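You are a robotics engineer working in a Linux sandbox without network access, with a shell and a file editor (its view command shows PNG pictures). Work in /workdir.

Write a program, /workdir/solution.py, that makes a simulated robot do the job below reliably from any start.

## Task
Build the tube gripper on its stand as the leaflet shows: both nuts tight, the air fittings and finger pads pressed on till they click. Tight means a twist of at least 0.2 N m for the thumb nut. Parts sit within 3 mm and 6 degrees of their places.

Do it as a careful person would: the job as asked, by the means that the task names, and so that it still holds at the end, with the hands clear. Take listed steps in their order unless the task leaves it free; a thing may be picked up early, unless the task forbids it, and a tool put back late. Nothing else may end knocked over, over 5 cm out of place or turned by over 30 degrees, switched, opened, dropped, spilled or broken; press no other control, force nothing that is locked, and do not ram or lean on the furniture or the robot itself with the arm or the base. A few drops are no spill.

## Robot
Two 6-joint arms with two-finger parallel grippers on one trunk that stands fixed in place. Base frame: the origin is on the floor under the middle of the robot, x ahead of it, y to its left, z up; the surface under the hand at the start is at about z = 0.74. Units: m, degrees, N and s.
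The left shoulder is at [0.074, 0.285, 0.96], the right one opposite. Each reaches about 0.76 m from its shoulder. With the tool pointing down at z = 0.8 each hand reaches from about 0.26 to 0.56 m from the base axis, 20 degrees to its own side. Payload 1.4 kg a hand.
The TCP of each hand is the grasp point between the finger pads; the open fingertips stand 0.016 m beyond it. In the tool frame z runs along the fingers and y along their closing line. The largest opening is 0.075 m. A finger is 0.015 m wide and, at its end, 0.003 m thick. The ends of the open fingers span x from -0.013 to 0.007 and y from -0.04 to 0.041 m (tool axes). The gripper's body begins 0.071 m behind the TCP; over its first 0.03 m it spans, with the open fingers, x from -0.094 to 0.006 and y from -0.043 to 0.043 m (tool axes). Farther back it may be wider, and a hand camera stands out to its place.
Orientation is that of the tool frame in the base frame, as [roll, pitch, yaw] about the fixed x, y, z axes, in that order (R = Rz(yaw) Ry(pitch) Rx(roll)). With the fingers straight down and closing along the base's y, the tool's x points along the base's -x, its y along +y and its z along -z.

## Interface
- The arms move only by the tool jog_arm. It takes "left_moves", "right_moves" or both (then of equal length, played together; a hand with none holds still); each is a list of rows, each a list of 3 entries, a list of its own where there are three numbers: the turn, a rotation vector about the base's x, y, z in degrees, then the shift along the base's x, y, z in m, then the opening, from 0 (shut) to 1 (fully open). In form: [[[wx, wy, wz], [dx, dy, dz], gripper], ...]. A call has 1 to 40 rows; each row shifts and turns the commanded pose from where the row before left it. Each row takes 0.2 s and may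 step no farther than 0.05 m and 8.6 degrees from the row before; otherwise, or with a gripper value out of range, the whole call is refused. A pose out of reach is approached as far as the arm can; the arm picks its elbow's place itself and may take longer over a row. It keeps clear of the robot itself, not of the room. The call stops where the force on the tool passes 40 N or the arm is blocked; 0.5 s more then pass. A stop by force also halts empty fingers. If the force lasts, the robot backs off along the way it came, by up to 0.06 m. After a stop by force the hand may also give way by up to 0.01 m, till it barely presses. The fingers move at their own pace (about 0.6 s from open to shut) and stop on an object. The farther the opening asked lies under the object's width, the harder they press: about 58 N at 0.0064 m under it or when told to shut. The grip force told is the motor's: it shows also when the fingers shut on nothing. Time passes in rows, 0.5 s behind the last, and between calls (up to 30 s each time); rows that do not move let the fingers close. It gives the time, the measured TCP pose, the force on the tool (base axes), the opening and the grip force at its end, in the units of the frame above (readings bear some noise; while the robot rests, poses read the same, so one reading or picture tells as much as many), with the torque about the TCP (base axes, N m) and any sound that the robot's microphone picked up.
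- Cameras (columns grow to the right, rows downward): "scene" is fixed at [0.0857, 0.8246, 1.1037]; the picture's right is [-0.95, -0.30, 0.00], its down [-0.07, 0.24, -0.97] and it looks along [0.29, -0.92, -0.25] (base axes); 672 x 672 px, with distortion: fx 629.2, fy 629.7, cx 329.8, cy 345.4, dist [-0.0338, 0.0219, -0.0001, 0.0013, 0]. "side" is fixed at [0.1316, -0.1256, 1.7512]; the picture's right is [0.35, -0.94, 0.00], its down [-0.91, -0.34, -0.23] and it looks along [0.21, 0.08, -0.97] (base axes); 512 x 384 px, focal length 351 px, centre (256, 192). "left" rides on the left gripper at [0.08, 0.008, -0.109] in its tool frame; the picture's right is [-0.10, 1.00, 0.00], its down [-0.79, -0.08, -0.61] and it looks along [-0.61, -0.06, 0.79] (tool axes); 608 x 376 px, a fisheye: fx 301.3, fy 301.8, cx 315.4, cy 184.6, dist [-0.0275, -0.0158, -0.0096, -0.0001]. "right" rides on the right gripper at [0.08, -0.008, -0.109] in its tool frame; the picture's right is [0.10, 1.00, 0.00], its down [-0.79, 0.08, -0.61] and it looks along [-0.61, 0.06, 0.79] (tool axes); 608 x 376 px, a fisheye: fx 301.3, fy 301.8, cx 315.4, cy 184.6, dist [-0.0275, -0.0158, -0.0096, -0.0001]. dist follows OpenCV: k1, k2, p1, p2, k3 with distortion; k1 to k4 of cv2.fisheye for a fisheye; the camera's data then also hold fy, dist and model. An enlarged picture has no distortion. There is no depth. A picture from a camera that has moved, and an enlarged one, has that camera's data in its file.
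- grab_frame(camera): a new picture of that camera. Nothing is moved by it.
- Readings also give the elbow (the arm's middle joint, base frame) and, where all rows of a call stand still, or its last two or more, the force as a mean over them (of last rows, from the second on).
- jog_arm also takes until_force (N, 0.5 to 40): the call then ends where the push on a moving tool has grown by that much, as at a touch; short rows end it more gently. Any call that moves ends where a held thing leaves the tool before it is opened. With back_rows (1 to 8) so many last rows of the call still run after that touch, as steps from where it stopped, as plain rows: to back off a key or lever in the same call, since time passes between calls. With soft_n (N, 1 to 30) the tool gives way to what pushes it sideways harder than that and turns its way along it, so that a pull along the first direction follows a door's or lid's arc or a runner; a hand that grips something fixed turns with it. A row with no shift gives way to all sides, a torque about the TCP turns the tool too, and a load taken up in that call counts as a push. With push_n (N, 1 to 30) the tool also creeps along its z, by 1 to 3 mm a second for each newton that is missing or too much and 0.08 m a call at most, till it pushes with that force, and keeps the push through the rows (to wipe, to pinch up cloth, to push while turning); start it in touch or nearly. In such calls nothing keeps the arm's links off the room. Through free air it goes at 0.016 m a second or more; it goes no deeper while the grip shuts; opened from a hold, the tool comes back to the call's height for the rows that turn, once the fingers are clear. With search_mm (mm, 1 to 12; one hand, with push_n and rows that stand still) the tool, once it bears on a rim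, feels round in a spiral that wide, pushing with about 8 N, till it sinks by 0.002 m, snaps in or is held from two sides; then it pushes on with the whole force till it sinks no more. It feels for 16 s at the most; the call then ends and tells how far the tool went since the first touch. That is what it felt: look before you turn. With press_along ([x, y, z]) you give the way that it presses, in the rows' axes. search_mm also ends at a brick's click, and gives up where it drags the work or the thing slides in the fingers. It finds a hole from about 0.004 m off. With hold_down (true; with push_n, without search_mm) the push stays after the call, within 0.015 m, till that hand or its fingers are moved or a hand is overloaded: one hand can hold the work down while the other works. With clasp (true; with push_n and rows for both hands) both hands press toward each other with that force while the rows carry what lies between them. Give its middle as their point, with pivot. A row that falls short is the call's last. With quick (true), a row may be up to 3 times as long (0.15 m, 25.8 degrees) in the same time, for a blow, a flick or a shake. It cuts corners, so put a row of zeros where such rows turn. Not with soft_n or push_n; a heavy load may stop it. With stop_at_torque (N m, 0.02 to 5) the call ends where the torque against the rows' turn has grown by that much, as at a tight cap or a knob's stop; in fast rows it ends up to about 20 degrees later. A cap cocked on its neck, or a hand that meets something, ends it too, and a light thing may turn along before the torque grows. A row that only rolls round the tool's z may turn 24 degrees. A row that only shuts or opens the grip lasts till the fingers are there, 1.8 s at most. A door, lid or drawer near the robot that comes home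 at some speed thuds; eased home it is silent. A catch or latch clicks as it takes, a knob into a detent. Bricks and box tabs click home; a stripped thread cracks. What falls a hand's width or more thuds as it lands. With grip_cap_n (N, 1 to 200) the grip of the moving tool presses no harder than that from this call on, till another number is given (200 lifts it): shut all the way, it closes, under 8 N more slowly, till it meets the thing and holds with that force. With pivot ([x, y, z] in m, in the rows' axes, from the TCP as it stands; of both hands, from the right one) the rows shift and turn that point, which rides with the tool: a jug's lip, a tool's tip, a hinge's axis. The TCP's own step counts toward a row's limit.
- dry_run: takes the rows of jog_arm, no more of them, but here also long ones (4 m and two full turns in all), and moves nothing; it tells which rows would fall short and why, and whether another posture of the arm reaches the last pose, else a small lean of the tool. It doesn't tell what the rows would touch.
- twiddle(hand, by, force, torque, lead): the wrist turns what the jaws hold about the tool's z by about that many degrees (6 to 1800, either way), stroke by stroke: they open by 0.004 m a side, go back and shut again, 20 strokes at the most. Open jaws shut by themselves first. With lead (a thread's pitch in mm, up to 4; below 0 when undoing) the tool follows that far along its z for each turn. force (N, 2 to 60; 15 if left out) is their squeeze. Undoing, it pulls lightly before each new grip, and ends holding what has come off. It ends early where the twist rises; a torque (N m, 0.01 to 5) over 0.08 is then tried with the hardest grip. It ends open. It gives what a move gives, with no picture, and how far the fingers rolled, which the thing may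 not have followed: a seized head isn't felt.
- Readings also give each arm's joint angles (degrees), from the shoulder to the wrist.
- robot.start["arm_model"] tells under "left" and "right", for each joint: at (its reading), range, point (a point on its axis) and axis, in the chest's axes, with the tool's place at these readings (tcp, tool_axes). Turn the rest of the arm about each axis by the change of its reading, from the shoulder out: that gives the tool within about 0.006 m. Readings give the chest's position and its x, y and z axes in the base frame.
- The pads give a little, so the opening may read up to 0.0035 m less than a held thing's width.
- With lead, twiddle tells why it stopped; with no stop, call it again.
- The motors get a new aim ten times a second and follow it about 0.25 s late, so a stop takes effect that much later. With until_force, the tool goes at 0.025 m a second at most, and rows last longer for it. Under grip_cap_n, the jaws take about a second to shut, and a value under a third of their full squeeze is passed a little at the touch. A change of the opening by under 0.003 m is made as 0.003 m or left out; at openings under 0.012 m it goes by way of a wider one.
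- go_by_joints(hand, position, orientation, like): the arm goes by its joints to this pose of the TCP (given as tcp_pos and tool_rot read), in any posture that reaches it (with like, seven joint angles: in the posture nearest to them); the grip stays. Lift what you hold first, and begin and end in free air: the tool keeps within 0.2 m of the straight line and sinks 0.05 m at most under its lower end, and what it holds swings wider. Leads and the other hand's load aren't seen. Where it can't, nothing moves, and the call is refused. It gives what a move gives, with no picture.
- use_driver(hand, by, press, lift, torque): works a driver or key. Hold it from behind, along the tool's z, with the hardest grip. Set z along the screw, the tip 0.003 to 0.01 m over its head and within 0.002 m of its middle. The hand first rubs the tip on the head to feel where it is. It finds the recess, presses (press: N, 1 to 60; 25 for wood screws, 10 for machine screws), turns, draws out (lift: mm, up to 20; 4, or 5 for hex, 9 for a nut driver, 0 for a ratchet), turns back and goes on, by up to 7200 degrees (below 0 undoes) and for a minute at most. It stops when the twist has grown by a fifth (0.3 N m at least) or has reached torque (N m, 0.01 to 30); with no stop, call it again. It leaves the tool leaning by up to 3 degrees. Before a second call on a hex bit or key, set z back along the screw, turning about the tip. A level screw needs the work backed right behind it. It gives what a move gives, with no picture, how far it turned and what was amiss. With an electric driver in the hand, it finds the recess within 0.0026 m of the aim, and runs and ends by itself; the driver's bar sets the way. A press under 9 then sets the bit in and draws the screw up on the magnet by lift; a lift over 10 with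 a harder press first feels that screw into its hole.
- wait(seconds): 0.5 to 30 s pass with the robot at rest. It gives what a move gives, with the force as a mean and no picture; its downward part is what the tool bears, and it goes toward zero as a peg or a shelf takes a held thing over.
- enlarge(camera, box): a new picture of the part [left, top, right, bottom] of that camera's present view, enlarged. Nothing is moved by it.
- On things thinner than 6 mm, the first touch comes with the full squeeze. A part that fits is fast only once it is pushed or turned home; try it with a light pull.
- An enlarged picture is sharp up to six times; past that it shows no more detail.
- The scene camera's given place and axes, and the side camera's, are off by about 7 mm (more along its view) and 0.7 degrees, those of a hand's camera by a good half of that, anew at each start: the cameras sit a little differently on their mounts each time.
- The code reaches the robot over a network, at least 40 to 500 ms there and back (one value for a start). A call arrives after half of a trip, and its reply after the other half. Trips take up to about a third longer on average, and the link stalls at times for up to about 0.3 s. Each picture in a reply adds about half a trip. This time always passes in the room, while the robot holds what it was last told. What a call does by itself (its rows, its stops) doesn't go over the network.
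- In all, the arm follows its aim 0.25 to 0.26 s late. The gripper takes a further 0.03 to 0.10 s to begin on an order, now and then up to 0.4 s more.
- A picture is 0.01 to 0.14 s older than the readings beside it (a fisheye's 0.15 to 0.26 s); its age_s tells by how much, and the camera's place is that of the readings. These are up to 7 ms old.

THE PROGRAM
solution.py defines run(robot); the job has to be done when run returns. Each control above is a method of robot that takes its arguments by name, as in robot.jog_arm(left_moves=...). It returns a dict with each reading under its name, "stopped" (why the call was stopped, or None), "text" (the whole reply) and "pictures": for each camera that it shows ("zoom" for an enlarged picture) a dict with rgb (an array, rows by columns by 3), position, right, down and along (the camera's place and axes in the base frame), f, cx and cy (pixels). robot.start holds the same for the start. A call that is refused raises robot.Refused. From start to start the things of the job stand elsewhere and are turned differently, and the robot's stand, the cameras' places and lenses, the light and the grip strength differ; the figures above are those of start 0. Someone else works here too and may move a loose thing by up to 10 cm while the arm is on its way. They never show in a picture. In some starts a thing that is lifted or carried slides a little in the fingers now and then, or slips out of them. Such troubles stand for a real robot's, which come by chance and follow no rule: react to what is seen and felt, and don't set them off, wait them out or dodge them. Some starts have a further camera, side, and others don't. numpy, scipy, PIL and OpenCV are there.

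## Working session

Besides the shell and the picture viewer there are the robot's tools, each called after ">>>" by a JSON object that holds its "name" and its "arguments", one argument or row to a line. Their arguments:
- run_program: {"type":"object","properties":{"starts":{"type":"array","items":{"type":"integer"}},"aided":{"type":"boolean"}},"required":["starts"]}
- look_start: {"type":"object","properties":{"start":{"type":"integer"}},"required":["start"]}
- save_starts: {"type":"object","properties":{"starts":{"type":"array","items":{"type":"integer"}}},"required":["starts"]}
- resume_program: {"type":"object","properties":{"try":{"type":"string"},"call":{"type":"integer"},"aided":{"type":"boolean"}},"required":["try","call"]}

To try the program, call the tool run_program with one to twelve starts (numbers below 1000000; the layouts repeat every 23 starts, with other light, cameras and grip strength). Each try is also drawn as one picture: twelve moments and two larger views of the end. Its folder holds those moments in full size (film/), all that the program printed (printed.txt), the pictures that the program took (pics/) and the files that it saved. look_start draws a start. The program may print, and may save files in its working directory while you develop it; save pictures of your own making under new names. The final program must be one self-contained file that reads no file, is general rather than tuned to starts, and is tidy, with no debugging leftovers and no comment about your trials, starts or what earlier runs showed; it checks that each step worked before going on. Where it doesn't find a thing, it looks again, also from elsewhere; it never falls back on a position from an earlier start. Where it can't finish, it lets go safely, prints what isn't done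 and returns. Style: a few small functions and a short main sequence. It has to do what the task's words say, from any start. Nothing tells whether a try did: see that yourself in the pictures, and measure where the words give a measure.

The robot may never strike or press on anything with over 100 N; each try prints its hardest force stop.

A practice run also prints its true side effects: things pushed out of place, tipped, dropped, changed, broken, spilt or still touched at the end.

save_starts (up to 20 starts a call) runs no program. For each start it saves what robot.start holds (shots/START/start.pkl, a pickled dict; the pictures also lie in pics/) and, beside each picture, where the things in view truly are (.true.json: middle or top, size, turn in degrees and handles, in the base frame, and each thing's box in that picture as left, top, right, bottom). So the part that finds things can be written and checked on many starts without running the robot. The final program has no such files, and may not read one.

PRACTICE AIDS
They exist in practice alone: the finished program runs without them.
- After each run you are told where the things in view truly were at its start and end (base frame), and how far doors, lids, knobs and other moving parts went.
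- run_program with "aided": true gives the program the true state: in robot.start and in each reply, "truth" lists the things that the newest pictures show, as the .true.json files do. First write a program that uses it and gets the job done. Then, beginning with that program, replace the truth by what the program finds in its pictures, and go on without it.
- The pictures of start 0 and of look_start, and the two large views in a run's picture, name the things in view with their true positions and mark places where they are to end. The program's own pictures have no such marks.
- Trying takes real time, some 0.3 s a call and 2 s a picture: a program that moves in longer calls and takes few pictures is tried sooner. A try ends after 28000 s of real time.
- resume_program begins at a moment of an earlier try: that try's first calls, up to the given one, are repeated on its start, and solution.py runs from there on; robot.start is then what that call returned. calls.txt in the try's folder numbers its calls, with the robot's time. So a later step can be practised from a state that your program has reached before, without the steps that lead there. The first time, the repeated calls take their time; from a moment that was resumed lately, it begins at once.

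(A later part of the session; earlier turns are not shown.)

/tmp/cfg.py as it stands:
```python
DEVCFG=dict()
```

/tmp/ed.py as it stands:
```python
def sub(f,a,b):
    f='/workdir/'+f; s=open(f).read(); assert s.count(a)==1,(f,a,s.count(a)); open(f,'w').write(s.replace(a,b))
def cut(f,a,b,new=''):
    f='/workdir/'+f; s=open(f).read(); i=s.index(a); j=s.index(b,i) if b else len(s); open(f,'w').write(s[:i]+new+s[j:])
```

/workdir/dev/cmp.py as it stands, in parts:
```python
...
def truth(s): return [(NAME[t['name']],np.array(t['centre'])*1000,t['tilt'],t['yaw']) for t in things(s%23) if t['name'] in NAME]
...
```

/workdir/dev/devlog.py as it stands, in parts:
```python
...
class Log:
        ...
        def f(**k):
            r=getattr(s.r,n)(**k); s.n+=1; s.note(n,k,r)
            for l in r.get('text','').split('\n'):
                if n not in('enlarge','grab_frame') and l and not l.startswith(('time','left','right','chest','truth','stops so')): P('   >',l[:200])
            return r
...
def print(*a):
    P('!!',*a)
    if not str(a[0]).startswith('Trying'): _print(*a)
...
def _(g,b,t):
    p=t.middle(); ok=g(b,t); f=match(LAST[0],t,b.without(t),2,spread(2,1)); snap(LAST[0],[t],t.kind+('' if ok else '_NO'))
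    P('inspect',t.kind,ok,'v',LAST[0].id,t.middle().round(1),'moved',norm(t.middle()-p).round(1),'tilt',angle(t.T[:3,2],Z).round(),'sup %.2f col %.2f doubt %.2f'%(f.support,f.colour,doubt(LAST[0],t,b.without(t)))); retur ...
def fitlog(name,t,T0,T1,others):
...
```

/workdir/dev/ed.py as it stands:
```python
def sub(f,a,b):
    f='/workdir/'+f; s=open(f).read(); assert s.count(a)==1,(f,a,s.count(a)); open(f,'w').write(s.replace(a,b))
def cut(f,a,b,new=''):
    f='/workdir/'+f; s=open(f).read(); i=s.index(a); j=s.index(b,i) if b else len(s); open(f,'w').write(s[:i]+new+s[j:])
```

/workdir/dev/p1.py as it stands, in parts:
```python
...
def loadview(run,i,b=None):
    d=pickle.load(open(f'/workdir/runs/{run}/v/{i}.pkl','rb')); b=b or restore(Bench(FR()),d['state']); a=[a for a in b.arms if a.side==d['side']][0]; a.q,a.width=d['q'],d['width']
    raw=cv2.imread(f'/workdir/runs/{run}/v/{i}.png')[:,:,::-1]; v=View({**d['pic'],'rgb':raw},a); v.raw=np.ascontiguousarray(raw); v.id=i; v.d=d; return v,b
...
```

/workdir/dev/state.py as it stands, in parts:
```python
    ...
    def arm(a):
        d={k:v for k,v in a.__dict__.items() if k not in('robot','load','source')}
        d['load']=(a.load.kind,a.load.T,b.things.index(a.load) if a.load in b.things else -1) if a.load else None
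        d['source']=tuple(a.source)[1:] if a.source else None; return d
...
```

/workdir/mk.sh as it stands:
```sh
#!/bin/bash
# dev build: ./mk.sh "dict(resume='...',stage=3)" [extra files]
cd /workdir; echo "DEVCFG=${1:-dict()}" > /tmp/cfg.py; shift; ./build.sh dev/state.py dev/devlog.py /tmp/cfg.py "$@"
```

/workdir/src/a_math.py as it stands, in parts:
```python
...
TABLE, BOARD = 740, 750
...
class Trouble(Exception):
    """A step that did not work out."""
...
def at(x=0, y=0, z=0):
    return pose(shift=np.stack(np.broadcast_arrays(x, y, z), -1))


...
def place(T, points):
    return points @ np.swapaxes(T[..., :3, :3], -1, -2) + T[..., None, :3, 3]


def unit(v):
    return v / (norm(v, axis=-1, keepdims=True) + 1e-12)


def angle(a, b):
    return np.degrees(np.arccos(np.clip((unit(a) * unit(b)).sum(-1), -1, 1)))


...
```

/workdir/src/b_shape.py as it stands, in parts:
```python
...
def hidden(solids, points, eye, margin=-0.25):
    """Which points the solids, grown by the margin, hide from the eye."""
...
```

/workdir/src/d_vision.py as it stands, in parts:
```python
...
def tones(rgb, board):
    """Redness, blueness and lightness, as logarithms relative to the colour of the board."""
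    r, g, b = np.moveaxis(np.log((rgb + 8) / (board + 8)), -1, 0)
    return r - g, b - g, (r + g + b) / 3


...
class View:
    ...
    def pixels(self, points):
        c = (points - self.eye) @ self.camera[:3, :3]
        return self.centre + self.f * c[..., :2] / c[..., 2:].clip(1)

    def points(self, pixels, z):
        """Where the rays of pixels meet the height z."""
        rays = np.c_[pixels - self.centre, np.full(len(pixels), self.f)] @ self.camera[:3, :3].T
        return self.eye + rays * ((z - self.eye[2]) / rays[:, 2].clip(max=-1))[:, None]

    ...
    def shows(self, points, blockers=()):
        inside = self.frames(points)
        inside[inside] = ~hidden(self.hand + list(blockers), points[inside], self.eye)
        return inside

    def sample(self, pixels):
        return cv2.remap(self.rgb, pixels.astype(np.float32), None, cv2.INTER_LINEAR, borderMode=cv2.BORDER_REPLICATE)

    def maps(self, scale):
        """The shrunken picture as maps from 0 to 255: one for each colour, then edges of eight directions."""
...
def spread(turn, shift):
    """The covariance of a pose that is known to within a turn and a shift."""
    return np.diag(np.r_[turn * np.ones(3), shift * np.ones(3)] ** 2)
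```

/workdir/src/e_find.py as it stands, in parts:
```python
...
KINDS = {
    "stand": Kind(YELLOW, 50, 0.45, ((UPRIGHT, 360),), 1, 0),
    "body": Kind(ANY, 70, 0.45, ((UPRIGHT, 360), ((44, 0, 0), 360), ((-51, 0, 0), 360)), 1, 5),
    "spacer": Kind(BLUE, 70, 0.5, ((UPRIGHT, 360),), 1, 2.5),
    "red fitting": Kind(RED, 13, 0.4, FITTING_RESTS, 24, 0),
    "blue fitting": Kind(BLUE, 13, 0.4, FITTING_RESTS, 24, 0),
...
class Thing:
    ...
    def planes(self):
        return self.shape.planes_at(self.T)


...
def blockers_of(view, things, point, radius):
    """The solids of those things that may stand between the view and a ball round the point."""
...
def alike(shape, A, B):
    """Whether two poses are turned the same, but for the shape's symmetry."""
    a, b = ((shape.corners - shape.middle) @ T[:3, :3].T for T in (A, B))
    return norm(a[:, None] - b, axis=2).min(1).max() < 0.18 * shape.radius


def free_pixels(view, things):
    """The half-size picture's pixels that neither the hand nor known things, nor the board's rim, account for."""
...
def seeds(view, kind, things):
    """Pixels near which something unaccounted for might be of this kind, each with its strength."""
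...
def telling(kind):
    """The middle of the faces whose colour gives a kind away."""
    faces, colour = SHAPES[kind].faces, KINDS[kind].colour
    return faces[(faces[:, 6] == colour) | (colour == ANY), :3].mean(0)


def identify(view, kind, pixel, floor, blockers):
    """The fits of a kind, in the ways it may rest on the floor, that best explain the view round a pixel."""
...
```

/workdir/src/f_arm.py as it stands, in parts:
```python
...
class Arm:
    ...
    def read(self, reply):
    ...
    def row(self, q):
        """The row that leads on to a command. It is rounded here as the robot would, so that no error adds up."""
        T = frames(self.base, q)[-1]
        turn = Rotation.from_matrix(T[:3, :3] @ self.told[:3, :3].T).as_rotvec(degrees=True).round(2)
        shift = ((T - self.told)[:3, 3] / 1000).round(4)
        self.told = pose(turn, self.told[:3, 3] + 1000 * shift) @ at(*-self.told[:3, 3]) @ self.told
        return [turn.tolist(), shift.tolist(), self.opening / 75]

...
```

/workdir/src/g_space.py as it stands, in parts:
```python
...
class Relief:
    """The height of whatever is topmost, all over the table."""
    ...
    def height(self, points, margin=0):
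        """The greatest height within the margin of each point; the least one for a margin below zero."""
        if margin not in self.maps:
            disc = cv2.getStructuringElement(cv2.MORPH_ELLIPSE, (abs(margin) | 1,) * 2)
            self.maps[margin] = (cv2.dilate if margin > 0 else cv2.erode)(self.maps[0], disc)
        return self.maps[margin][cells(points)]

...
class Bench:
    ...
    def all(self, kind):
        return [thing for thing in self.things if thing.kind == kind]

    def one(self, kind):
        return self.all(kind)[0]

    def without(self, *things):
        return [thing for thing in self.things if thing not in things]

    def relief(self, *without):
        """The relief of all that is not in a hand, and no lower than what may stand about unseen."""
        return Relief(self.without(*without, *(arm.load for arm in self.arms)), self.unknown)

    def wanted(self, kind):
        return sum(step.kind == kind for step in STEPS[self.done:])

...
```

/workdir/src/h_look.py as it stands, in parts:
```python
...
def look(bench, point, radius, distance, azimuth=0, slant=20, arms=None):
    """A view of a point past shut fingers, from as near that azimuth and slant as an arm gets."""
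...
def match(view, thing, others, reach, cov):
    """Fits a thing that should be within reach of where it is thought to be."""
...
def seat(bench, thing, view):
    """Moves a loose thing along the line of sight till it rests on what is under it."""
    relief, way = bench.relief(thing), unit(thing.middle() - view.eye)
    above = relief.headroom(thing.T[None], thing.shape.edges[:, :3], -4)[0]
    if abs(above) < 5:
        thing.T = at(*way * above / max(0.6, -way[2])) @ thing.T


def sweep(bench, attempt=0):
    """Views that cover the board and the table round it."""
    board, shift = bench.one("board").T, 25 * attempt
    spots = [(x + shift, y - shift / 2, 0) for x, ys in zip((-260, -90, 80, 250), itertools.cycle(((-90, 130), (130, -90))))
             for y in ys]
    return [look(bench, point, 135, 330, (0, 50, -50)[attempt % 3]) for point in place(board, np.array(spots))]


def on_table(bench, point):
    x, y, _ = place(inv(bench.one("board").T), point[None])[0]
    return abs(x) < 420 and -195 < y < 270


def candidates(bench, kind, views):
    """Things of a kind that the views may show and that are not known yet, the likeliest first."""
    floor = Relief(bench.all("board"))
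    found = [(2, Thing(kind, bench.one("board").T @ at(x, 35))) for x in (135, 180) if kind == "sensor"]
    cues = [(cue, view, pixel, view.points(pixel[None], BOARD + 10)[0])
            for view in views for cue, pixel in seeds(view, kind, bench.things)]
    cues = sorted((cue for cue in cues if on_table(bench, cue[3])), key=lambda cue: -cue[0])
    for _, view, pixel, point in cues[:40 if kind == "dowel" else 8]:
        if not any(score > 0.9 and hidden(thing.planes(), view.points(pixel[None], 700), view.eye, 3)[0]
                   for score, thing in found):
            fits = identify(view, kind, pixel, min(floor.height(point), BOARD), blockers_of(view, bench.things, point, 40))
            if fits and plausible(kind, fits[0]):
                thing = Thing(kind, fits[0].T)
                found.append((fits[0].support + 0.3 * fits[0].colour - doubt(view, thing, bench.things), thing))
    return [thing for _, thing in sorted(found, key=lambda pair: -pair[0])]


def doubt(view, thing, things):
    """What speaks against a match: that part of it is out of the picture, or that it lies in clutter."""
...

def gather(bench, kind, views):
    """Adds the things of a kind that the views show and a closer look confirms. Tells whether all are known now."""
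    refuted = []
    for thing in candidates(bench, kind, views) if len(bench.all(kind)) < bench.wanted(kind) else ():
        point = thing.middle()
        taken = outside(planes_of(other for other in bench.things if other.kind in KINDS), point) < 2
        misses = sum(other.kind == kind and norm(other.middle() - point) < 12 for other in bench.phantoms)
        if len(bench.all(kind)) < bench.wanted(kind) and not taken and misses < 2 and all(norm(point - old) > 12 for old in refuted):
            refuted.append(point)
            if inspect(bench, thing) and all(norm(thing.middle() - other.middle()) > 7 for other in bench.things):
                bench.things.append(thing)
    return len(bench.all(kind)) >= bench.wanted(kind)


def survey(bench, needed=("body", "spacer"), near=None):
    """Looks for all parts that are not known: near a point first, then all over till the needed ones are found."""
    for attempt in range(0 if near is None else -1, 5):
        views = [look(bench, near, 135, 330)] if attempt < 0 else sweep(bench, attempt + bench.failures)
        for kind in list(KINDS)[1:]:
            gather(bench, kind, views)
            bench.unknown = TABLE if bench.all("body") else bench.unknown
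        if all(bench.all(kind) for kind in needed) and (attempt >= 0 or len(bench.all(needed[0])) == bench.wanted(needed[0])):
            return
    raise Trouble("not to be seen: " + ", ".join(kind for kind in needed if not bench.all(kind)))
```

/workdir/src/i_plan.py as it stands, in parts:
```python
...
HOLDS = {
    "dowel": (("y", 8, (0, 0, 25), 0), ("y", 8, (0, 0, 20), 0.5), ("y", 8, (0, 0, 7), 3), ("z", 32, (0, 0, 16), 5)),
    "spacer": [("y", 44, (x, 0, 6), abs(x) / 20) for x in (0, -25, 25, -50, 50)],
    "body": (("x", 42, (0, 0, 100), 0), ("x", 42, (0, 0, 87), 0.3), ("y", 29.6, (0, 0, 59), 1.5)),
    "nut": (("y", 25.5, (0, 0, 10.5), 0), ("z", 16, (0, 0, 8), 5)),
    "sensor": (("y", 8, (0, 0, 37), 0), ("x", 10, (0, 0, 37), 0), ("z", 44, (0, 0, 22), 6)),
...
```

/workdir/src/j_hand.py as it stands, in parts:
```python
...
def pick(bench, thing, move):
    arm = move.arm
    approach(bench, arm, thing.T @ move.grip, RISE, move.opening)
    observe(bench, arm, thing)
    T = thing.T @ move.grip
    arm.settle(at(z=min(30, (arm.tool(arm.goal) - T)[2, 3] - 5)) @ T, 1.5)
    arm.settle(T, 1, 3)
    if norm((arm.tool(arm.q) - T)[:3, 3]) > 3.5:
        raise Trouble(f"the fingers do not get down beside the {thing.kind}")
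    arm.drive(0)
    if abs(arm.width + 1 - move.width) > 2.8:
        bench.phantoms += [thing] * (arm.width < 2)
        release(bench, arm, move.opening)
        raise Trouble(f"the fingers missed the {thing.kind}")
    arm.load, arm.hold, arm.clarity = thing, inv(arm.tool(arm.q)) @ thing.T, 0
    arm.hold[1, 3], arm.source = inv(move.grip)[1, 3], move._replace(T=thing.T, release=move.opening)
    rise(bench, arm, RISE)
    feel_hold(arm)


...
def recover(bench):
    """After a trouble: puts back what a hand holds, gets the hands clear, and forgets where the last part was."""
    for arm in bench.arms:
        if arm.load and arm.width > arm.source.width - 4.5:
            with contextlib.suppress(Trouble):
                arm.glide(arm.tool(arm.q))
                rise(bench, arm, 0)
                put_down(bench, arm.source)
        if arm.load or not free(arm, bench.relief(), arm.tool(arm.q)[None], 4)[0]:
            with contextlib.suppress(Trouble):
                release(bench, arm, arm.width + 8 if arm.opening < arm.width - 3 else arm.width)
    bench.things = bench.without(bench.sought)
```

View /tmp/m.png

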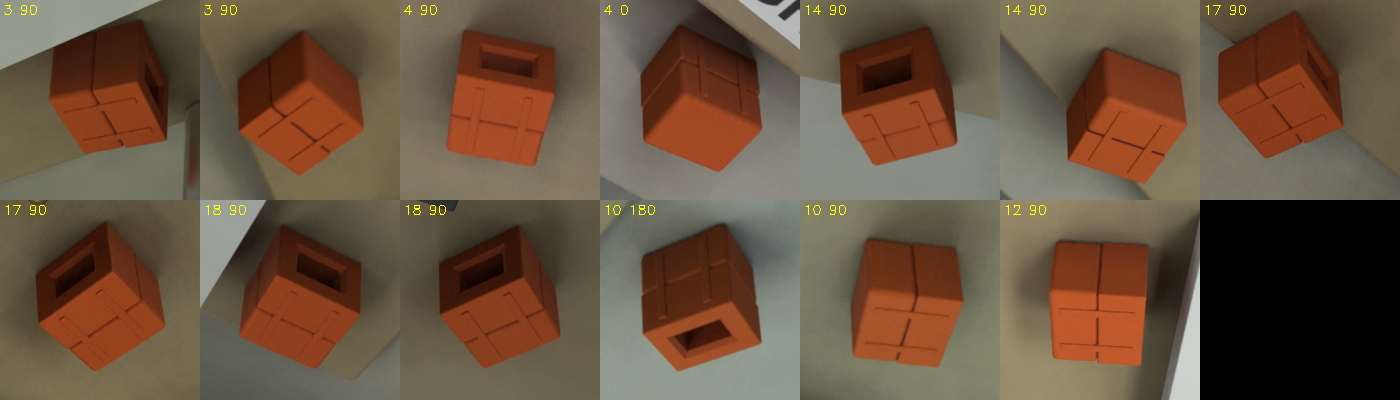

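```bash
cd /workdir && python - <<'EOF'
exec(open('/workdir/dev/ed.py').read())
cut('src/h_look.py','def candidates(','def survey(','''def clutter(view, thing, things):
    """How full of edges that nothing accounts for the view is round a thing."""
    hull = cv2.convexHull(np.int32(view.pixels(place(thing.T, thing.shape.corners)) / 2))
    band, zoom = np.zeros(np.array(view.rgb.shape[:2]) // 2, np.uint8), view.zoom(thing.middle()) / 2
    cv2.polylines(band, [hull], True, 1, int(18 * zoom) + 1)
    cv2.polylines(band, [hull], True, 0, int(5 * zoom) + 1)
    cv2.fillConvexPoly(band, hull, 0)
    edges = view.maps(2)[8:, 40:-40, 40:-40].max(0) * free_pixels(view, things) / 255
    return (edges * band).sum() / (band.sum() + 1)


def sheen(view, dowel):
    """How much a view speaks for a steel bar there: bluish, the same all along, and different beyond both ends."""
    middle, axis = dowel.middle(), dowel.T[:3, 2]
    across = np.outer(np.linspace(-3.5, 3.5, 12), unit(np.cross(axis, view.eye - middle)))
    grid = middle + np.arange(-26, 27)[:, None, None] * axis + across
    _, blue, light = tones(view.sample(view.pixels(grid)), view.arm.board_colour)
    change = sum(abs(tone - tone[16:37].mean(0)).mean(1) for tone in (2 * blue, light))
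    ends = min(change[:7].mean(), change[-7:].mean()) / (change[16:37].mean() + 0.02)
    return 0.1 * np.clip(ends - 1, 0, 3) - 0.08 if 0.1 < np.percentile(blue[10:43], 88) < 0.45 else -1


def credit(view, kind, fit, things):
    """How much a fit speaks for a thing of that kind; a true one comes well above zero."""
    thing, score = Thing(kind, fit.T), min(fit.support - KINDS[kind].support, fit.colour - 0.3)
    if thing.shape.radius < 50:
        score -= max(0, clutter(view, thing, things) - 0.3) + 0.5 * (1 - view.shows(place(fit.T, thing.shape.corners)).mean())
    return score + (sheen(view, thing) if kind == "dowel" else 0)


def floors(bench, point):
    """The heights at which something near a point may rest."""
    fixed, stand = Relief(bench.all("board")), Relief(bench.all("stand"))
    return {min(fixed.height(point, margin), BOARD) for margin in (-16, 16)} | {stand.height(point)} - {TABLE}


def candidates(bench, kind, views):
    """Things of a kind that the views may show and that are not known yet, the likeliest first."""
    found = [(1, Thing(kind, bench.one("board").T @ at(x, 35))) for x in (135, 180) if kind == "sensor"]
    cues = [(cue, view, pixel, view.points(pixel[None], BOARD + 10)[0])
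            for view in views for cue, pixel in seeds(view, kind, bench.things)]
    cues = sorted((cue for cue in cues if on_table(bench, cue[3])), key=lambda cue: -cue[0])
    for _, view, pixel, point in cues[:60 if kind == "dowel" else 10]:
        if not any(score > 0.25 and hidden(thing.planes(), view.points(pixel[None], 700), view.eye, 3)[0]
                   for score, thing in found):
            fits = identify(view, kind, pixel, min(floors(bench, point)), blockers_of(view, bench.things, point, 40))
            scored = [(credit(view, kind, fit, bench.things), Thing(kind, fit.T)) for fit in fits[:3]]
            found += sorted(scored, key=by_first)[-1:]
    return [thing for score, thing in sorted(found, key=by_first)[::-1] if score > -0.03]


def inspect(bench, thing):
    """Looks closely at a supposed thing, from more sides till it is clear how it lies. Tells whether it is there."""
    shape, kind, others, views, poses = thing.shape, thing.kind, bench.without(thing), [], [thing.T]
    for azimuth, slant in ((0, 30), (70, 45), (-70, 45)):
        view = look(bench, thing.middle(), shape.radius + 26, 165 + 1.3 * shape.radius, azimuth, slant)
        views.append(view)
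        blockers = blockers_of(view, others, thing.middle(), shape.radius + 20)
        expected = view.pixels(place(thing.T, telling(kind)[None]))[0]
        spots = sorted((pixel for _, pixel in seeds(view, kind, others)), key=lambda pixel: norm(pixel - expected))
        spots = [pixel for pixel in spots[:1] if 5 < norm(pixel - expected) / view.zoom(thing.middle()) < 28]
        for pixel, floor in itertools.product([expected] + spots, floors(bench, thing.middle())):
            poses += [fit.T for fit in identify(view, kind, pixel, floor, blockers)[:4]]
        table = [[match(view, Thing(kind, T), others, 8, spread(4, 4)) for view in views] for T in poses]
        middles = np.array([[thing.middle(fit.T) for fit in row] for row in table])
        merits = [sum(fit.merit for fit in row) for row in table] - 6 * len(views) * norm(middles.std(1), axis=1)
        n = merits.argmax()
        credits = np.array([credit(view, kind, fit, others) for view, fit in zip(views, table[n])])
        best = table[n][credits.argmax()]
        if credits.max() < 0:
            return False
        thing.T = best.T
        seat(bench, thing, views[credits.argmax()])
        rivals = [merit for merit, row, middle in zip(merits, table, middles)
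                  if not alike(shape, row[0].T, best.T) or norm((middle - middles[n]).mean(0)) > 6]
        if merits[n] > max(rivals, default=0) + 0.2 * best.merit and credits.sum() > 0.22:
            break
    return np.sort(credits)[-2:].sum() > 0.2


def gather(bench, kind, views, patience):
    """Adds the things of a kind that the views show and a closer look confirms."""
    def vacant(thing):
        point = thing.middle()
        return (bench.relief().height(point, -8) < point[2] + 5 or kind == "sensor" or bench.unknown > TABLE) and all(
            norm(point - other.middle()) > 9 for other in bench.things if other.kind in HOLDS)

    tried = []
    for thing in candidates(bench, kind, views) if len(bench.all(kind)) < bench.wanted(kind) else ():
        point = thing.middle()
        misses = sum(other.kind == kind and norm(other.middle() - point) < 14 for other in bench.phantoms)
        if len(bench.all(kind)) < bench.wanted(kind) and misses <= patience and vacant(thing) and all(
                norm(point - old) > 12 for old in tried):
            tried.append(point)
            with contextlib.suppress(Trouble):
                found = inspect(bench, thing) and vacant(thing)
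                (bench.things if found else bench.phantoms).append(thing)


''')
sub('src/h_look.py','gather(bench, kind, views)\n            bench','gather(bench, kind, views, 1 + attempt)\n            bench')
sub('src/h_look.py','''    fixed, stand = Relief(bench.all("board")), Relief(bench.all("stand"))
    return {min(fixed.height(point, margin), BOARD) for margin in (-16, 16)} | {stand.height(point)} - {TABLE}
''','''    x, y, _ = place(inv(bench.one("board").T), point[None])[0]
    beyond, stand = max(abs(x) - 300, abs(y) - 160), Relief(bench.all("stand")).height(point)
    return [floor for floor, there in ((TABLE, beyond > -16), (BOARD, beyond < 16), (stand, stand > TABLE)) if there]
''')
sub('src/h_look.py','fits = identify(view, kind, pixel, min(floors(bench, point)),','fits = identify(view, kind, pixel, np.mean(floors(bench, point)[:2]),')
sub('src/j_hand.py','        bench.phantoms += [thing] * (arm.width < 2)\n','')
sub('src/j_hand.py','    bench.things = bench.without(bench.sought)','    bench.things = bench.without(bench.sought)\n    bench.phantoms += [bench.sought] if bench.sought else []')
sub('dev/devlog.py',"'sup %.2f col %.2f doubt %.2f'%(f.support,f.colour,doubt(LAST[0],t,b.without(t)))","'sup %.2f col %.2f credit %.2f'%(f.support,f.colour,credit(LAST[0],t.kind,f,b.without(t)))")
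EOF
cat > /tmp/a.py <<'EOF'
exec(open('/workdir/dev/cmp.py').read().split("if __name__=='__main__':\n  for")[0])
for run,ids,last in (('033_start10',range(24,32),50),('033_start10',[62],62),('028_start17',range(19,27),44),('028_start18',range(19,27),45)):
    b=loadview(run,last)[1]; views=[loadview(run,i,b)[0] for i in ids]; t0=time.time()
    _c=credit; S=[]
    print(run,[(t.middle().round(),angle(t.T[:3,2],Z).round()) for t in candidates(b,'dowel',views)],time.time()-t0)
    print('   true',[t[1] for t in truth(int(run.split('start')[1])) if t[0]=='dowel'])
EOF
python /tmp/a.py | sed 's/array//g;s/np.float64//g'
```

```text
033_start10 [(([ 555., -126.,  739.]), (86.0)), (([ 562., -121.,  743.]), (88.0)), (([304., 357., 748.]), (90.0)), (([295., -70., 746.]), (90.0)), (([318., 188., 771.]), (3.0)), (([521., 477., 752.]), (90.0)), (([319., 187., 766.]), (3.0)), (([319., 187., 767.]), (3.0)), (([321., 186., 767.]), (4.0)), (([572., 472., 745.]), (90.0)), (([ 379., -124.,  755.]), (88.0)), (([ 606., -131.,  755.]), (91.0)), (([297., -20., 752.]), (92.0)), (([603., 148., 762.]), (88.0))] 3.6691951751708984
   true [([312., 191., 766.]), ([ 384., -117.,  744.])]
033_start10 [(([311.,  36., 759.]), (3.0)), (([ 380., -125.,  741.]), (88.0)), (([292., -47., 751.]), (88.0)), (([453., -19., 768.]), (4.0)), (([452.,  30., 760.]), (87.0)), (([329.,  23., 750.]), (89.0))] 2.907987356185913
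   true [([312., 191., 766.]), ([ 384., -117.,  744.])]
028_start17 [(([351.,  85., 770.]), (3.0)), (([592.,   4., 747.]), (86.0)), (([610., 423., 749.]), (94.0)), (([597.,   8., 744.]), (91.0)), (([588.,   9., 751.]), (87.0)), (([606., 421., 753.]), (94.0)), (([353.,  83., 764.]), (3.0)), (([358., -70., 754.]), (91.0)), (([591., 210., 750.]), (90.0)), (([275.,  19., 755.]), (89.0)), (([276.,  52., 759.]), (90.0))] 2.715090274810791
   true [([595.,  10., 744.]), ([351.,  87., 766.])]
028_start18 [(([ 313., -150.,  761.]), (83.0)), (([ 534., -251.,  757.]), (91.0)), (([349., -27., 749.]), (89.0)), (([ 388., -331.,  741.]), (95.0)), (([603., -85., 755.]), (91.0)), (([ 390., -332.,  737.]), (94.0)), (([598., 162., 748.]), (91.0)), (([ 468., -169.,  760.]), (94.0)), (([283., 335., 758.]), (88.0)), (([593., 154., 748.]), (88.0)), (([258.,  80., 749.]), (89.0)), (([594., 288., 752.]), (88.0)), (([258.,  79., 747.]), (89.0))] 2.7222020626068115
   true [([260.,  74., 744.]), ([ 311., -143.,  766.])]
```

```bash
cd /workdir && python - <<'EOF'
exec(open('/workdir/dev/ed.py').read())
cut('src/h_look.py','def survey(',None,'''def survey(bench, needed=("body", "spacer"), near=None):
    """Looks for all parts that are not known: near a point first, then all over, and longer for the needed ones."""
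    for attempt in range(0 if near is None else -1, 5):
        views = [look(bench, near, 135, 330)] if attempt < 0 else sweep(bench, attempt + bench.failures)
        for kind in list(KINDS)[1:]:
            gather(bench, kind, views, 1 + 2 * max(attempt, 0))
            bench.unknown = TABLE if bench.all("body") else bench.unknown
        if all(len(bench.all(kind)) >= bench.wanted(kind) for kind in HOLDS) or attempt > 0 and all(map(bench.all, needed)):
            return
    raise Trouble("not to be seen: " + ", ".join(kind for kind in needed if not bench.all(kind)))


''')
sub('src/j_hand.py','\n    bench.phantoms += [bench.sought] if bench.sought else []','')
sub('src/j_hand.py','''forgets where the last part was."""
''','''forgets where the last part was."""
    if bench.sought and not any(arm.load for arm in bench.arms):
        bench.phantoms.append(bench.sought)
''')
EOF
cat > dev/sm.py <<'EOF'
import sys,glob,re
for d in sorted(glob.glob(f'/workdir/runs/{sys.argv[1]}_*'),key=lambda d:int(d.split('start')[1])):
    L=open(d+'/log.txt').read().split('\n'); out=[]; 
    for l in L:
        m=re.match(r'\[(\d+) (\d+)s c(\d+)\] (.*)',l)
        if not m: continue
        t=m[4]
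        if t.startswith('CHECK surveyed'): out.append(f'surveyed@{m[1]}/{m[2]}s')
        if t.startswith('DONE'): out.append(t.split()[1][:3]+f'@{m[1]}')
        if t.startswith('!!'): out.append(f'<{m[1]}:'+t[3:].replace('Trying again: ','').replace('the ','')[:60]+'>')
        if t.startswith('   >') and 'stop' in t.lower(): out.append(f'<{m[1]} STOP>')
        if t.startswith('- haul'): out.append('HAUL')
    print(d.split('/')[-1],m and m[2],' '.join(out)[:int(sys.argv[2]) if len(sys.argv)>2 else 900])
EOF
./mk.sh
```

```text
(no output)
```

>>> {"name": "run_program", "arguments": {
  "starts": [0,8,10,12,14]
}}

```text
start 0: the program ran to its end; ended at 647 s after 367 calls; force stops 0; side effects: none; picture: runs/034_start0/film.png
truly, at the start (base frame, m): gripper stand middle [0.416, 0.0, 0.782], turned -89.0 degrees; spacer plate middle [0.238, 0.156, 0.756], turned -87.0 degrees; gripper body middle [0.406, 0.265, 0.81], turned -9.0 degrees; dowel pin middle [0.244, -0.126, 0.766], turned -75.0 degrees; jaw sensor middle [0.427, -0.135, 0.772], turned -89.0 degrees; gripper finger middle [0.456, -0.218, 0.767], turned 114.0 degrees; dowel pin middle [0.472, -0.125, 0.766], turned -111.0 degrees; jaw sensor middle [0.428, -0.18, 0.772], turned -89.0 degrees; gripper finger middle [0.246, -0.181, 0.767], turned 126.0 degrees; thumb nut middle [0.562, -0.2, 0.752], turned 111.0 degrees; red air fitting middle [0.518, 0.017, 0.757], turned -127.0 degrees; finger pad middle [0.319, -0.224, 0.758], turned 30.0 degrees; thumb nut middle [0.552, -0.259, 0.758], turned 7.0 degrees; blue air fitting middle [0.508, -0.107, 0.757], turned -63.0 degrees; finger pad middle [0.268, -0.01, 0.758], turned 122.0 degrees; beige kit board middle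 [0.391, 0.0, 0.752], turned -89.0 degrees
truly, at the end (base frame, m): gripper stand middle [0.416, 0.0, 0.782], turned -89.0 degrees; spacer plate middle [0.238, 0.156, 0.756], turned -87.0 degrees; gripper body middle [0.406, 0.265, 0.81], turned -9.0 degrees; dowel pin middle [0.244, -0.126, 0.766], turned -75.0 degrees; jaw sensor middle [0.427, -0.135, 0.772], turned -89.0 degrees; gripper finger middle [0.456, -0.218, 0.767], turned 114.0 degrees; jaw sensor middle [0.428, -0.18, 0.772], turned -89.0 degrees; gripper finger middle [0.246, -0.181, 0.767], turned 126.0 degrees; thumb nut middle [0.562, -0.2, 0.752], turned 111.0 degrees; red air fitting middle [0.518, 0.016, 0.758], turned -48.0 degrees; finger pad middle [0.319, -0.224, 0.758], turned 30.0 degrees; thumb nut middle [0.552, -0.259, 0.758], turned 7.0 degrees; blue air fitting middle [0.509, -0.106, 0.758], turned 17.0 degrees; finger pad middle [0.268, -0.01, 0.758], turned 122.0 degrees; brown mailer left front ear middle [0.268, -0.555, 0.741], turned to -0.0 degrees (shut 90.0, open 0.0); brown mailer left inner wall middle [0.365, -0.481, 0.741], turned to 0.0 degrees (shut 90.0, open 0.0)
truly, parts that move: brown mailer left front ear turns from 90 (shut) to 0 (open) degrees: -0 at the start, -0 to -0 on the way, -0 at the end; brown mailer left inner wall turns from 90 (shut) to 0 (open) degrees: 0 at the start, 0 to 0 on the way, 0 at the end
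Stopped: the dowel could not be fitted. Done 1

start 8: the program ran to its end; ended at 837 s after 532 calls; force stops 0; side effects: none; picture: runs/034_start8/film.png
truly, at the start (base frame, m): gripper stand middle [0.477, 0.103, 0.782], turned -92.0 degrees; spacer plate middle [0.305, 0.316, 0.756], turned -71.0 degrees; gripper body middle [0.554, 0.325, 0.81], turned 156.0 degrees; dowel pin middle [0.521, -0.124, 0.766], turned -157.0 degrees; jaw sensor middle [0.482, -0.032, 0.772], turned -92.0 degrees; gripper finger middle [0.299, 0.189, 0.767], turned -70.0 degrees; dowel pin middle [0.595, 0.09, 0.766], turned 144.0 degrees; jaw sensor middle [0.481, -0.077, 0.772], turned -92.0 degrees; gripper finger middle [0.291, 0.008, 0.767], turned -86.0 degrees; thumb nut middle [0.328, -0.077, 0.758], turned 143.0 degrees; red air fitting middle [0.339, 0.061, 0.757], turned 172.0 degrees; finger pad middle [0.358, 0.154, 0.758], turned -116.0 degrees; thumb nut middle [0.476, -0.207, 0.75], turned -165.0 degrees; blue air fitting middle [0.407, -0.16, 0.757], turned 158.0 degrees; finger pad middle [0.268, 0.113, 0.75], turned -155.0 degrees; brown mailer left front ear middle [0.318, -0.455, 0.741], turned to -0.0 degrees (shut 90.0, open 0.0)
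truly, at the end (base frame, m): gripper stand middle [0.477, 0.103, 0.782], turned -92.0 degrees; spacer plate middle [0.305, 0.316, 0.756], turned -71.0 degrees; gripper body middle [0.554, 0.325, 0.81], turned 156.0 degrees; dowel pin middle [0.521, -0.124, 0.766], turned -157.0 degrees; jaw sensor middle [0.482, -0.032, 0.772], turned -92.0 degrees; gripper finger middle [0.299, 0.189, 0.767], turned -70.0 degrees; dowel pin middle [0.515, 0.025, 0.785], turned 22.0 degrees; jaw sensor middle [0.481, -0.077, 0.772], turned -92.0 degrees; gripper finger middle [0.291, 0.008, 0.767], turned -86.0 degrees; thumb nut middle [0.328, -0.077, 0.758], turned 143.0 degrees; red air fitting middle [0.339, 0.062, 0.758], turned 93.0 degrees; finger pad middle [0.358, 0.154, 0.758], turned -116.0 degrees; thumb nut middle [0.476, -0.207, 0.75], turned -166.0 degrees; blue air fitting middle [0.407, -0.16, 0.758], turned 79.0 degrees; finger pad middle [0.268, 0.113, 0.75], turned -155.0 degrees; brown mailer left front ear middle [0.318, -0.455, 0.741], turned to -0.0 degrees (shut 90.0, open 0.0)
truly, parts that move: brown mailer left front ear turns from 90 (shut) to 0 (open) degrees: -0 at the start, -0 to -0 on the way, -0 at the end
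Stopped: the dowel could not be fitted. Done 0

start 10: the program ran to its end; ended at 656 s after 374 calls; force stops 0; side effects: none; picture: runs/034_start10/film.png
truly, at the start (base frame, m): gripper stand middle [0.468, 0.197, 0.782], turned -92.0 degrees; spacer plate middle [0.364, 0.372, 0.763], turned 160.0 degrees; gripper body middle [0.52, 0.422, 0.81], turned 80.0 degrees; dowel pin middle [0.312, 0.191, 0.766], turned -31.0 degrees; jaw sensor middle [0.473, 0.061, 0.772], turned -92.0 degrees; gripper finger middle [0.311, 0.032, 0.767], turned 10.0 degrees; dowel pin middle [0.384, -0.117, 0.744], turned 174.0 degrees; jaw sensor middle [0.472, 0.016, 0.772], turned -92.0 degrees; gripper finger middle [0.282, 0.131, 0.767], turned 160.0 degrees; thumb nut middle [0.356, -0.064, 0.758], turned 167.0 degrees; red air fitting middle [0.583, -0.052, 0.757], turned -102.0 degrees; finger pad middle [0.348, 0.145, 0.758], turned 109.0 degrees; thumb nut middle [0.573, 0.138, 0.758], turned 66.0 degrees; blue air fitting middle [0.447, 0.006, 0.757], turned 3.0 degrees; finger pad middle [0.629, 0.17, 0.75], turned -30.0 degrees; brown mailer left front ear middle [0.318, -0.355, 0.741], turned to -0.0 degrees (shut 90.0, open 0.0)
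truly, at the end (base frame, m): gripper stand middle [0.468, 0.197, 0.782], turned -92.0 degrees; spacer plate middle [0.364, 0.372, 0.763], turned 160.0 degrees; gripper body middle [0.52, 0.422, 0.81], turned 80.0 degrees; dowel pin middle [0.491, 0.232, 0.785], turned 22.0 degrees; jaw sensor middle [0.473, 0.061, 0.772], turned -92.0 degrees; gripper finger middle [0.311, 0.032, 0.767], turned 10.0 degrees; dowel pin middle [0.384, -0.117, 0.744], turned 174.0 degrees; jaw sensor middle [0.472, 0.016, 0.772], turned -92.0 degrees; gripper finger middle [0.282, 0.131, 0.767], turned 160.0 degrees; thumb nut middle [0.356, -0.064, 0.758], turned 167.0 degrees; red air fitting middle [0.583, -0.052, 0.757], turned -102.0 degrees; finger pad middle [0.348, 0.145, 0.758], turned 109.0 degrees; thumb nut middle [0.573, 0.138, 0.758], turned 66.0 degrees; blue air fitting middle [0.447, 0.006, 0.757], turned 3.0 degrees; finger pad middle [0.629, 0.17, 0.75], turned -30.0 degrees; brown mailer front wall middle [0.317, -0.49, 0.741], turned to 0.0 degrees (shut 90.0, open 0.0)
truly, parts that move: brown mailer left front ear turns from 90 (shut) to 0 (open) degrees: -0 at the start, -0 to -0 on the way, -0 at the end; brown mailer front wall turns from 90 (shut) to 0 (open) degrees: 0 at the start, 0 to 0 on the way, 0 at the end
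Stopped: the dowel could not be fitted. Done 1

start 12: the program ran to its end; ended at 711 s after 391 calls; force stops 0; side effects: none; picture: runs/034_start12/film.png
truly, at the start (base frame, m): gripper stand middle [0.433, 0.181, 0.782], turned -87.0 degrees; spacer plate middle [0.318, 0.47, 0.756], turned -180.0 degrees; gripper body middle [0.462, 0.387, 0.81], turned -87.0 degrees; dowel pin middle [0.279, 0.147, 0.766], turned 48.0 degrees; jaw sensor middle [0.45, 0.046, 0.772], turned -87.0 degrees; gripper finger middle [0.285, 0.257, 0.767], turned 110.0 degrees; dowel pin middle [0.55, -0.021, 0.766], turned 120.0 degrees; jaw sensor middle [0.452, 0.001, 0.772], turned -87.0 degrees; gripper finger middle [0.546, 0.129, 0.767], turned 130.0 degrees; thumb nut middle [0.467, -0.091, 0.758], turned -76.0 degrees; red air fitting middle [0.295, -0.073, 0.757], turned 81.0 degrees; finger pad middle [0.23, 0.199, 0.75], turned -169.0 degrees; thumb nut middle [0.321, 0.066, 0.758], turned 65.0 degrees; blue air fitting middle [0.384, -0.116, 0.757], turned -171.0 degrees; finger pad middle [0.552, -0.081, 0.758], turned -175.0 degrees; brown mailer left front ear middle [0.268, -0.405, 0.741], turned to -0.0 degrees (shut 90.0, open 0.0)
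truly, at the end (base frame, m): gripper stand middle [0.433, 0.181, 0.782], turned -87.0 degrees; spacer plate middle [0.318, 0.47, 0.756], turned -180.0 degrees; gripper body middle [0.462, 0.387, 0.81], turned -87.0 degrees; dowel pin middle [0.283, 0.145, 0.766], turned 48.0 degrees; jaw sensor middle [0.45, 0.046, 0.772], turned -87.0 degrees; gripper finger middle [0.285, 0.257, 0.767], turned 110.0 degrees; dowel pin middle [0.452, 0.217, 0.785], turned 81.0 degrees; jaw sensor middle [0.452, 0.001, 0.772], turned -87.0 degrees; gripper finger middle [0.546, 0.129, 0.767], turned 130.0 degrees; thumb nut middle [0.467, -0.091, 0.758], turned -76.0 degrees; red air fitting middle [0.296, -0.073, 0.758], turned 2.0 degrees; finger pad middle [0.23, 0.199, 0.75], turned -169.0 degrees; thumb nut middle [0.321, 0.066, 0.758], turned 65.0 degrees; blue air fitting middle [0.384, -0.117, 0.758], turned -92.0 degrees; finger pad middle [0.552, -0.081, 0.758], turned -176.0 degrees; brown mailer left front ear middle [0.268, -0.405, 0.741], turned to -0.0 degrees (shut 90.0, open 0.0)
truly, parts that move: brown mailer left front ear turns from 90 (shut) to 0 (open) degrees: -0 at the start, -0 to -0 on the way, -0 at the end; brown mailer left outer wall turns from 90 (shut) to 0 (open) degrees: 0 at the start, 0 to 0 on the way, 0 at the end
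Stopped: the dowel could not be fitted. Done 1

start 14: the program ran to its end; ended at 1036 s after 636 calls; force stops 2, the hardest at 40 N; side effects: none; picture: runs/034_start14/film.png
truly, at the start (base frame, m): gripper stand middle [0.462, 0.067, 0.782], turned -89.0 degrees; spacer plate middle [0.36, 0.35, 0.759], turned 47.0 degrees; gripper body middle [0.652, 0.199, 0.798], turned -96.0 degrees; dowel pin middle [0.378, 0.177, 0.766], turned -16.0 degrees; jaw sensor middle [0.474, -0.068, 0.772], turned -89.0 degrees; gripper finger middle [0.361, 0.115, 0.767], turned 111.0 degrees; dowel pin middle [0.419, -0.099, 0.766], turned 162.0 degrees; jaw sensor middle [0.475, -0.113, 0.772], turned -89.0 degrees; gripper finger middle [0.574, -0.064, 0.767], turned 94.0 degrees; thumb nut middle [0.36, 0.036, 0.758], turned 84.0 degrees; red air fitting middle [0.61, -0.092, 0.751], turned -74.0 degrees; finger pad middle [0.291, 0.047, 0.758], turned -145.0 degrees; thumb nut middle [0.266, -0.152, 0.753], turned 89.0 degrees; blue air fitting middle [0.586, -0.197, 0.757], turned -92.0 degrees; finger pad middle [0.588, 0.068, 0.758], turned -123.0 degrees; brown mailer left front ear middle [0.318, -0.505, 0.741], turned to -0.0 degrees (shut 90.0, open 0.0)
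truly, at the end (base frame, m): gripper stand middle [0.464, 0.066, 0.782], turned -89.0 degrees; spacer plate middle [0.365, 0.35, 0.759], turned 47.0 degrees; gripper body middle [0.652, 0.199, 0.798], turned -96.0 degrees; dowel pin middle [0.485, 0.102, 0.785], turned -63.0 degrees; jaw sensor middle [0.476, -0.069, 0.772], turned -89.0 degrees; gripper finger middle [0.365, 0.115, 0.767], turned 110.0 degrees; dowel pin middle [0.421, -0.098, 0.766], turned 163.0 degrees; jaw sensor middle [0.476, -0.114, 0.772], turned -89.0 degrees; gripper finger middle [0.576, -0.066, 0.767], turned 94.0 degrees; thumb nut middle [0.308, -0.036, 0.758], turned 65.0 degrees; red air fitting middle [0.611, -0.093, 0.75], turned -78.0 degrees; finger pad middle [0.293, 0.047, 0.758], turned -145.0 degrees; thumb nut middle [0.266, -0.152, 0.753], turned 89.0 degrees; blue air fitting middle [0.586, -0.198, 0.758], turned -105.0 degrees; finger pad middle [0.59, 0.066, 0.758], turned -123.0 degrees; brown mailer left front ear middle [0.318, -0.505, 0.741], turned to -0.0 degrees (shut 90.0, open 0.0)
truly, parts that move: brown mailer left front ear turns from 90 (shut) to 0 (open) degrees: -0 at the start, -0 to -0 on the way, -0 at the end; brown mailer left inner wall turns from 90 (shut) to 0 (open) degrees: 0 at the start, 0 to 0 on the way, 0 at the end
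Stopped: the dowel could not be fitted. Done 1
```

```bash
cd /workdir; python dev/sm.py 034 520; grep -A22 "CHECK step 1" runs/034_start0/log.txt | cut -c1-190;  grep -A22 "CHECK step 0" runs/034_start8/log.txt | cut -c1-190
```

```text
034_start0 None surveyed@170/299s <173:dowel is not where it was> <202:fingers missed dowel> dow@257 <257:no grip gets dowel to its place> <266:no grip gets dowel to its place> <275:no grip gets dowel to its place> <284:no grip gets dowel to its place> <293:no grip gets dowel to its place> <302:no grip gets dowel to its place> <311:no grip gets dowel to its place> <320:no grip gets dowel to its place> <329:no grip gets dowel to its place> <338:no grip gets dowel to its place> <347:no grip gets dowel to its place> <356:no grip gets
034_start8 None surveyed@174/315s <300:dowel does not go in> <343:fingers do not get down beside dowel> <367:dowel is not where it was> <385:dowel is not where it was> <403:no grip gets dowel to its place> <415:dowel is not where it was> <457:no grip gets dowel to its place> <476:fingers missed dowel> <494:no grip gets dowel to its place> <503:no grip gets dowel to its place> <512:no grip gets dowel to its place> <521:no grip gets dowel to its place> <530:Stopped: dowel could not be fitted. Done 0>
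034_start10 None surveyed@232/411s dow@264 <264:no grip gets dowel to its place> <273:no grip gets dowel to its place> <282:no grip gets dowel to its place> <291:no grip gets dowel to its place> <300:no grip gets dowel to its place> <309:no grip gets dowel to its place> <318:no grip gets dowel to its place> <327:no grip gets dowel to its place> <336:no grip gets dowel to its place> <345:no grip gets dowel to its place> <354:no grip gets dowel to its place> <363:no grip gets dowel to its place> <372:Stopped: dowel could not be fitte
034_start12 None surveyed@181/344s <214:dowel jams> <238:no grip gets dowel to its place> dow@281 <281:no grip gets dowel to its place> <290:no grip gets dowel to its place> <299:no grip gets dowel to its place> <308:no grip gets dowel to its place> <317:no grip gets dowel to its place> <326:no grip gets dowel to its place> <335:no grip gets dowel to its place> <344:no grip gets dowel to its place> <353:no grip gets dowel to its place> <362:no grip gets dowel to its place> <371:no grip gets dowel to its place> <380:no grip gets dow
034_start14 None surveyed@179/322s dow@217 <227:fingers do not get down beside dowel> <261 STOP> <261:left arm stopped: stopped in row 5 (left hand): force on too> <307 STOP> <307:left arm stopped: stopped in row 8 (left hand): force on too> <343 STOP> <343:left arm stopped: stopped in row 8 (left hand): held thing l> <376 STOP> <376:left arm stopped: stopped in row 9 (left hand): held thing l> <409 STOP> <409:left arm stopped: stopped in row 11 (left hand): held thing > <509:dowel jams> <550:fingers missed dowel> <586:dowel is not
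[257 444s c79] CHECK step 1 dowel 257
[257 444s c79] - insert
[257 444s c80] !! Trying again: no grip gets the dowel to its place
[257 444s c80] - recover
[260 448s c80]    fit stand v 73 sup 0.75 col 0.80 turn [-0.1  0.4 -0. ] shift [ 2.1 -2.  -1.1]
[263 452s c81]    fit stand v 74 sup 0.75 col 0.90 turn [-0.  -0.1 -0.1] shift [-0.9 -0.6 -0.1]
[266 459s c81]    fit stand v 75 sup 0.83 col 0.84 turn [0.1 0.3 0.4] shift [-0.5  1.   0.5]
[266 459s c81] sighted dowel None
[266 459s c81] - insert
[266 459s c82] !! Trying again: no grip gets the dowel to its place
[266 459s c82] - recover
[269 464s c82]    fit stand v 76 sup 0.76 col 0.81 turn [-0.1 -0.  -0.3] shift [ 1.9 -0.7 -0.5]
[272 469s c83]    fit stand v 77 sup 0.77 col 0.89 turn [-0.1 -0.3 -0.1] shift [-1.6 -0.1 -0.1]
[275 475s c83]    fit stand v 78 sup 0.84 col 0.82 turn [0.1 0.3 0.4] shift [-0.4  0.6  0.5]
[275 475s c83] sighted dowel None
[275 475s c83] - insert
[275 475s c85] !! Trying again: no grip gets the dowel to its place
[275 475s c85] - recover
[278 481s c86]    fit stand v 79 sup 0.76 col 0.91 turn [-0.  -0.1 -0.3] shift [ 1.7 -0.5 -0.5]
[281 485s c86]    fit stand v 80 sup 0.75 col 0.90 turn [-0.1 -0.3 -0.1] shift [-1.3 -0.6 -0. ]
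[284 492s c87]    fit stand v 81 sup 0.84 col 0.78 turn [0.1 0.3 0.2] shift [0.  0.7 0.6]
[284 492s c87] sighted dowel None
[284 492s c87] - insert
[174 315s c64] CHECK step 0 dowel 174
[174 315s c64] - insert
[174 315s c65] plan dowel [578. 124. 766.] left w 8 open 24.0 24.0 tilt 28.0 30.0 q [-24.  54.  70.  21.  -4.  -5.] [-18.  34. 101.  16.  20.  42.] final
[174 315s c65] - pick
[177 322s c65]    obs dowel v 54 sup 0.89 col 1.00 turn [-0.5 -1.4  0.8] shift [-2.  -2.8 -0.1]
[187 331s c65]    hold dowel v 55 sup 0.85 col 1.00 turn [ 0.8 -0.5  0.4] shift [ 0.9 -0.5  0.7]
[190 335s c65]    fit stand v 56 sup 0.39 col 0.91 turn [0.3 0.3 0.6] shift [-1.3  2.1 -4.1]
[192 337s c66]    hold dowel v 57 sup 0.90 col 1.00 turn [-0.1 -0.1 -0.4] shift [ 0.2  0.1 -0.4]
[196 340s c66]    fit stand v 58 sup 0.53 col 0.90 turn [-0.3 -0.1 -0.3] shift [-1.8 -2.9  2. ]
[203 347s c66]     push [-0. -0. -2.] left [-0.  -0.7  8.2] F [2.5, 0.0, 5.6] w 6.5
[205 349s c66]    hold dowel v 59 sup 0.73 col 1.00 turn [-0.3  0.4  0. ] shift [-0.3 -0.1  0.6]
[209 352s c66]    fit stand v 60 sup 0.59 col 0.85 turn [-0.  -0.1 -0.1] shift [-0.1 -0.6  0.9]
[214 358s c66]     push [-0. -0. -2.] left [ 0.1 -0.2  6.1] F [-2.1, 0.8, 6.9] w 6.5
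[221 365s c66]     push [-0. -0. -2.] left [-0.7 -0.5  6.7] F [-3.7, 2.2, 4.1] w 6.5
[228 372s c66]     push [-0. -0. -2.] left [-1.5  0.2  6.7] F [-0.4, 0.4, 5.7] w 6.5
[235 379s c66]     push [-0. -0. -2.] left [0.9 1.3 7.1] F [5.3, -2.1, 4.2] w 6.5
[242 386s c66]     push [-0. -0. -2.] left [ 0.3 -1.9  7.3] F [1.0, -0.3, 2.8] w 6.5
[244 387s c67]    hold dowel v 61 sup 0.84 col 1.00 turn [0.1 0.6 0.2] shift [-0.2 -0.   0.3]
[248 390s c67]    fit stand v 62 sup 0.59 col 0.88 turn [-0.  -0.2  0.1] shift [0.1 1.2 0.3]
[255 398s c67]     push [-0. -0. -2.] left [-1.4  0.   6. ] F [0.1, 0.7, 6.2] w 6.5
[262 405s c67]     push [-0. -0. -2.] left [0.2 0.8 6.5] F [-0.9, -0.1, 2.9] w 6.5
[269 412s c67]     push [-0. -0. -2.] left [-0.1  0.8  5.9] F [-5.1, 1.3, 5.1] w 6.5
[276 418s c67]     push [-0. -0. -2.] left [-0.   0.4  7. ] F [1.7, -0.2, 3.0] w 6.5
```

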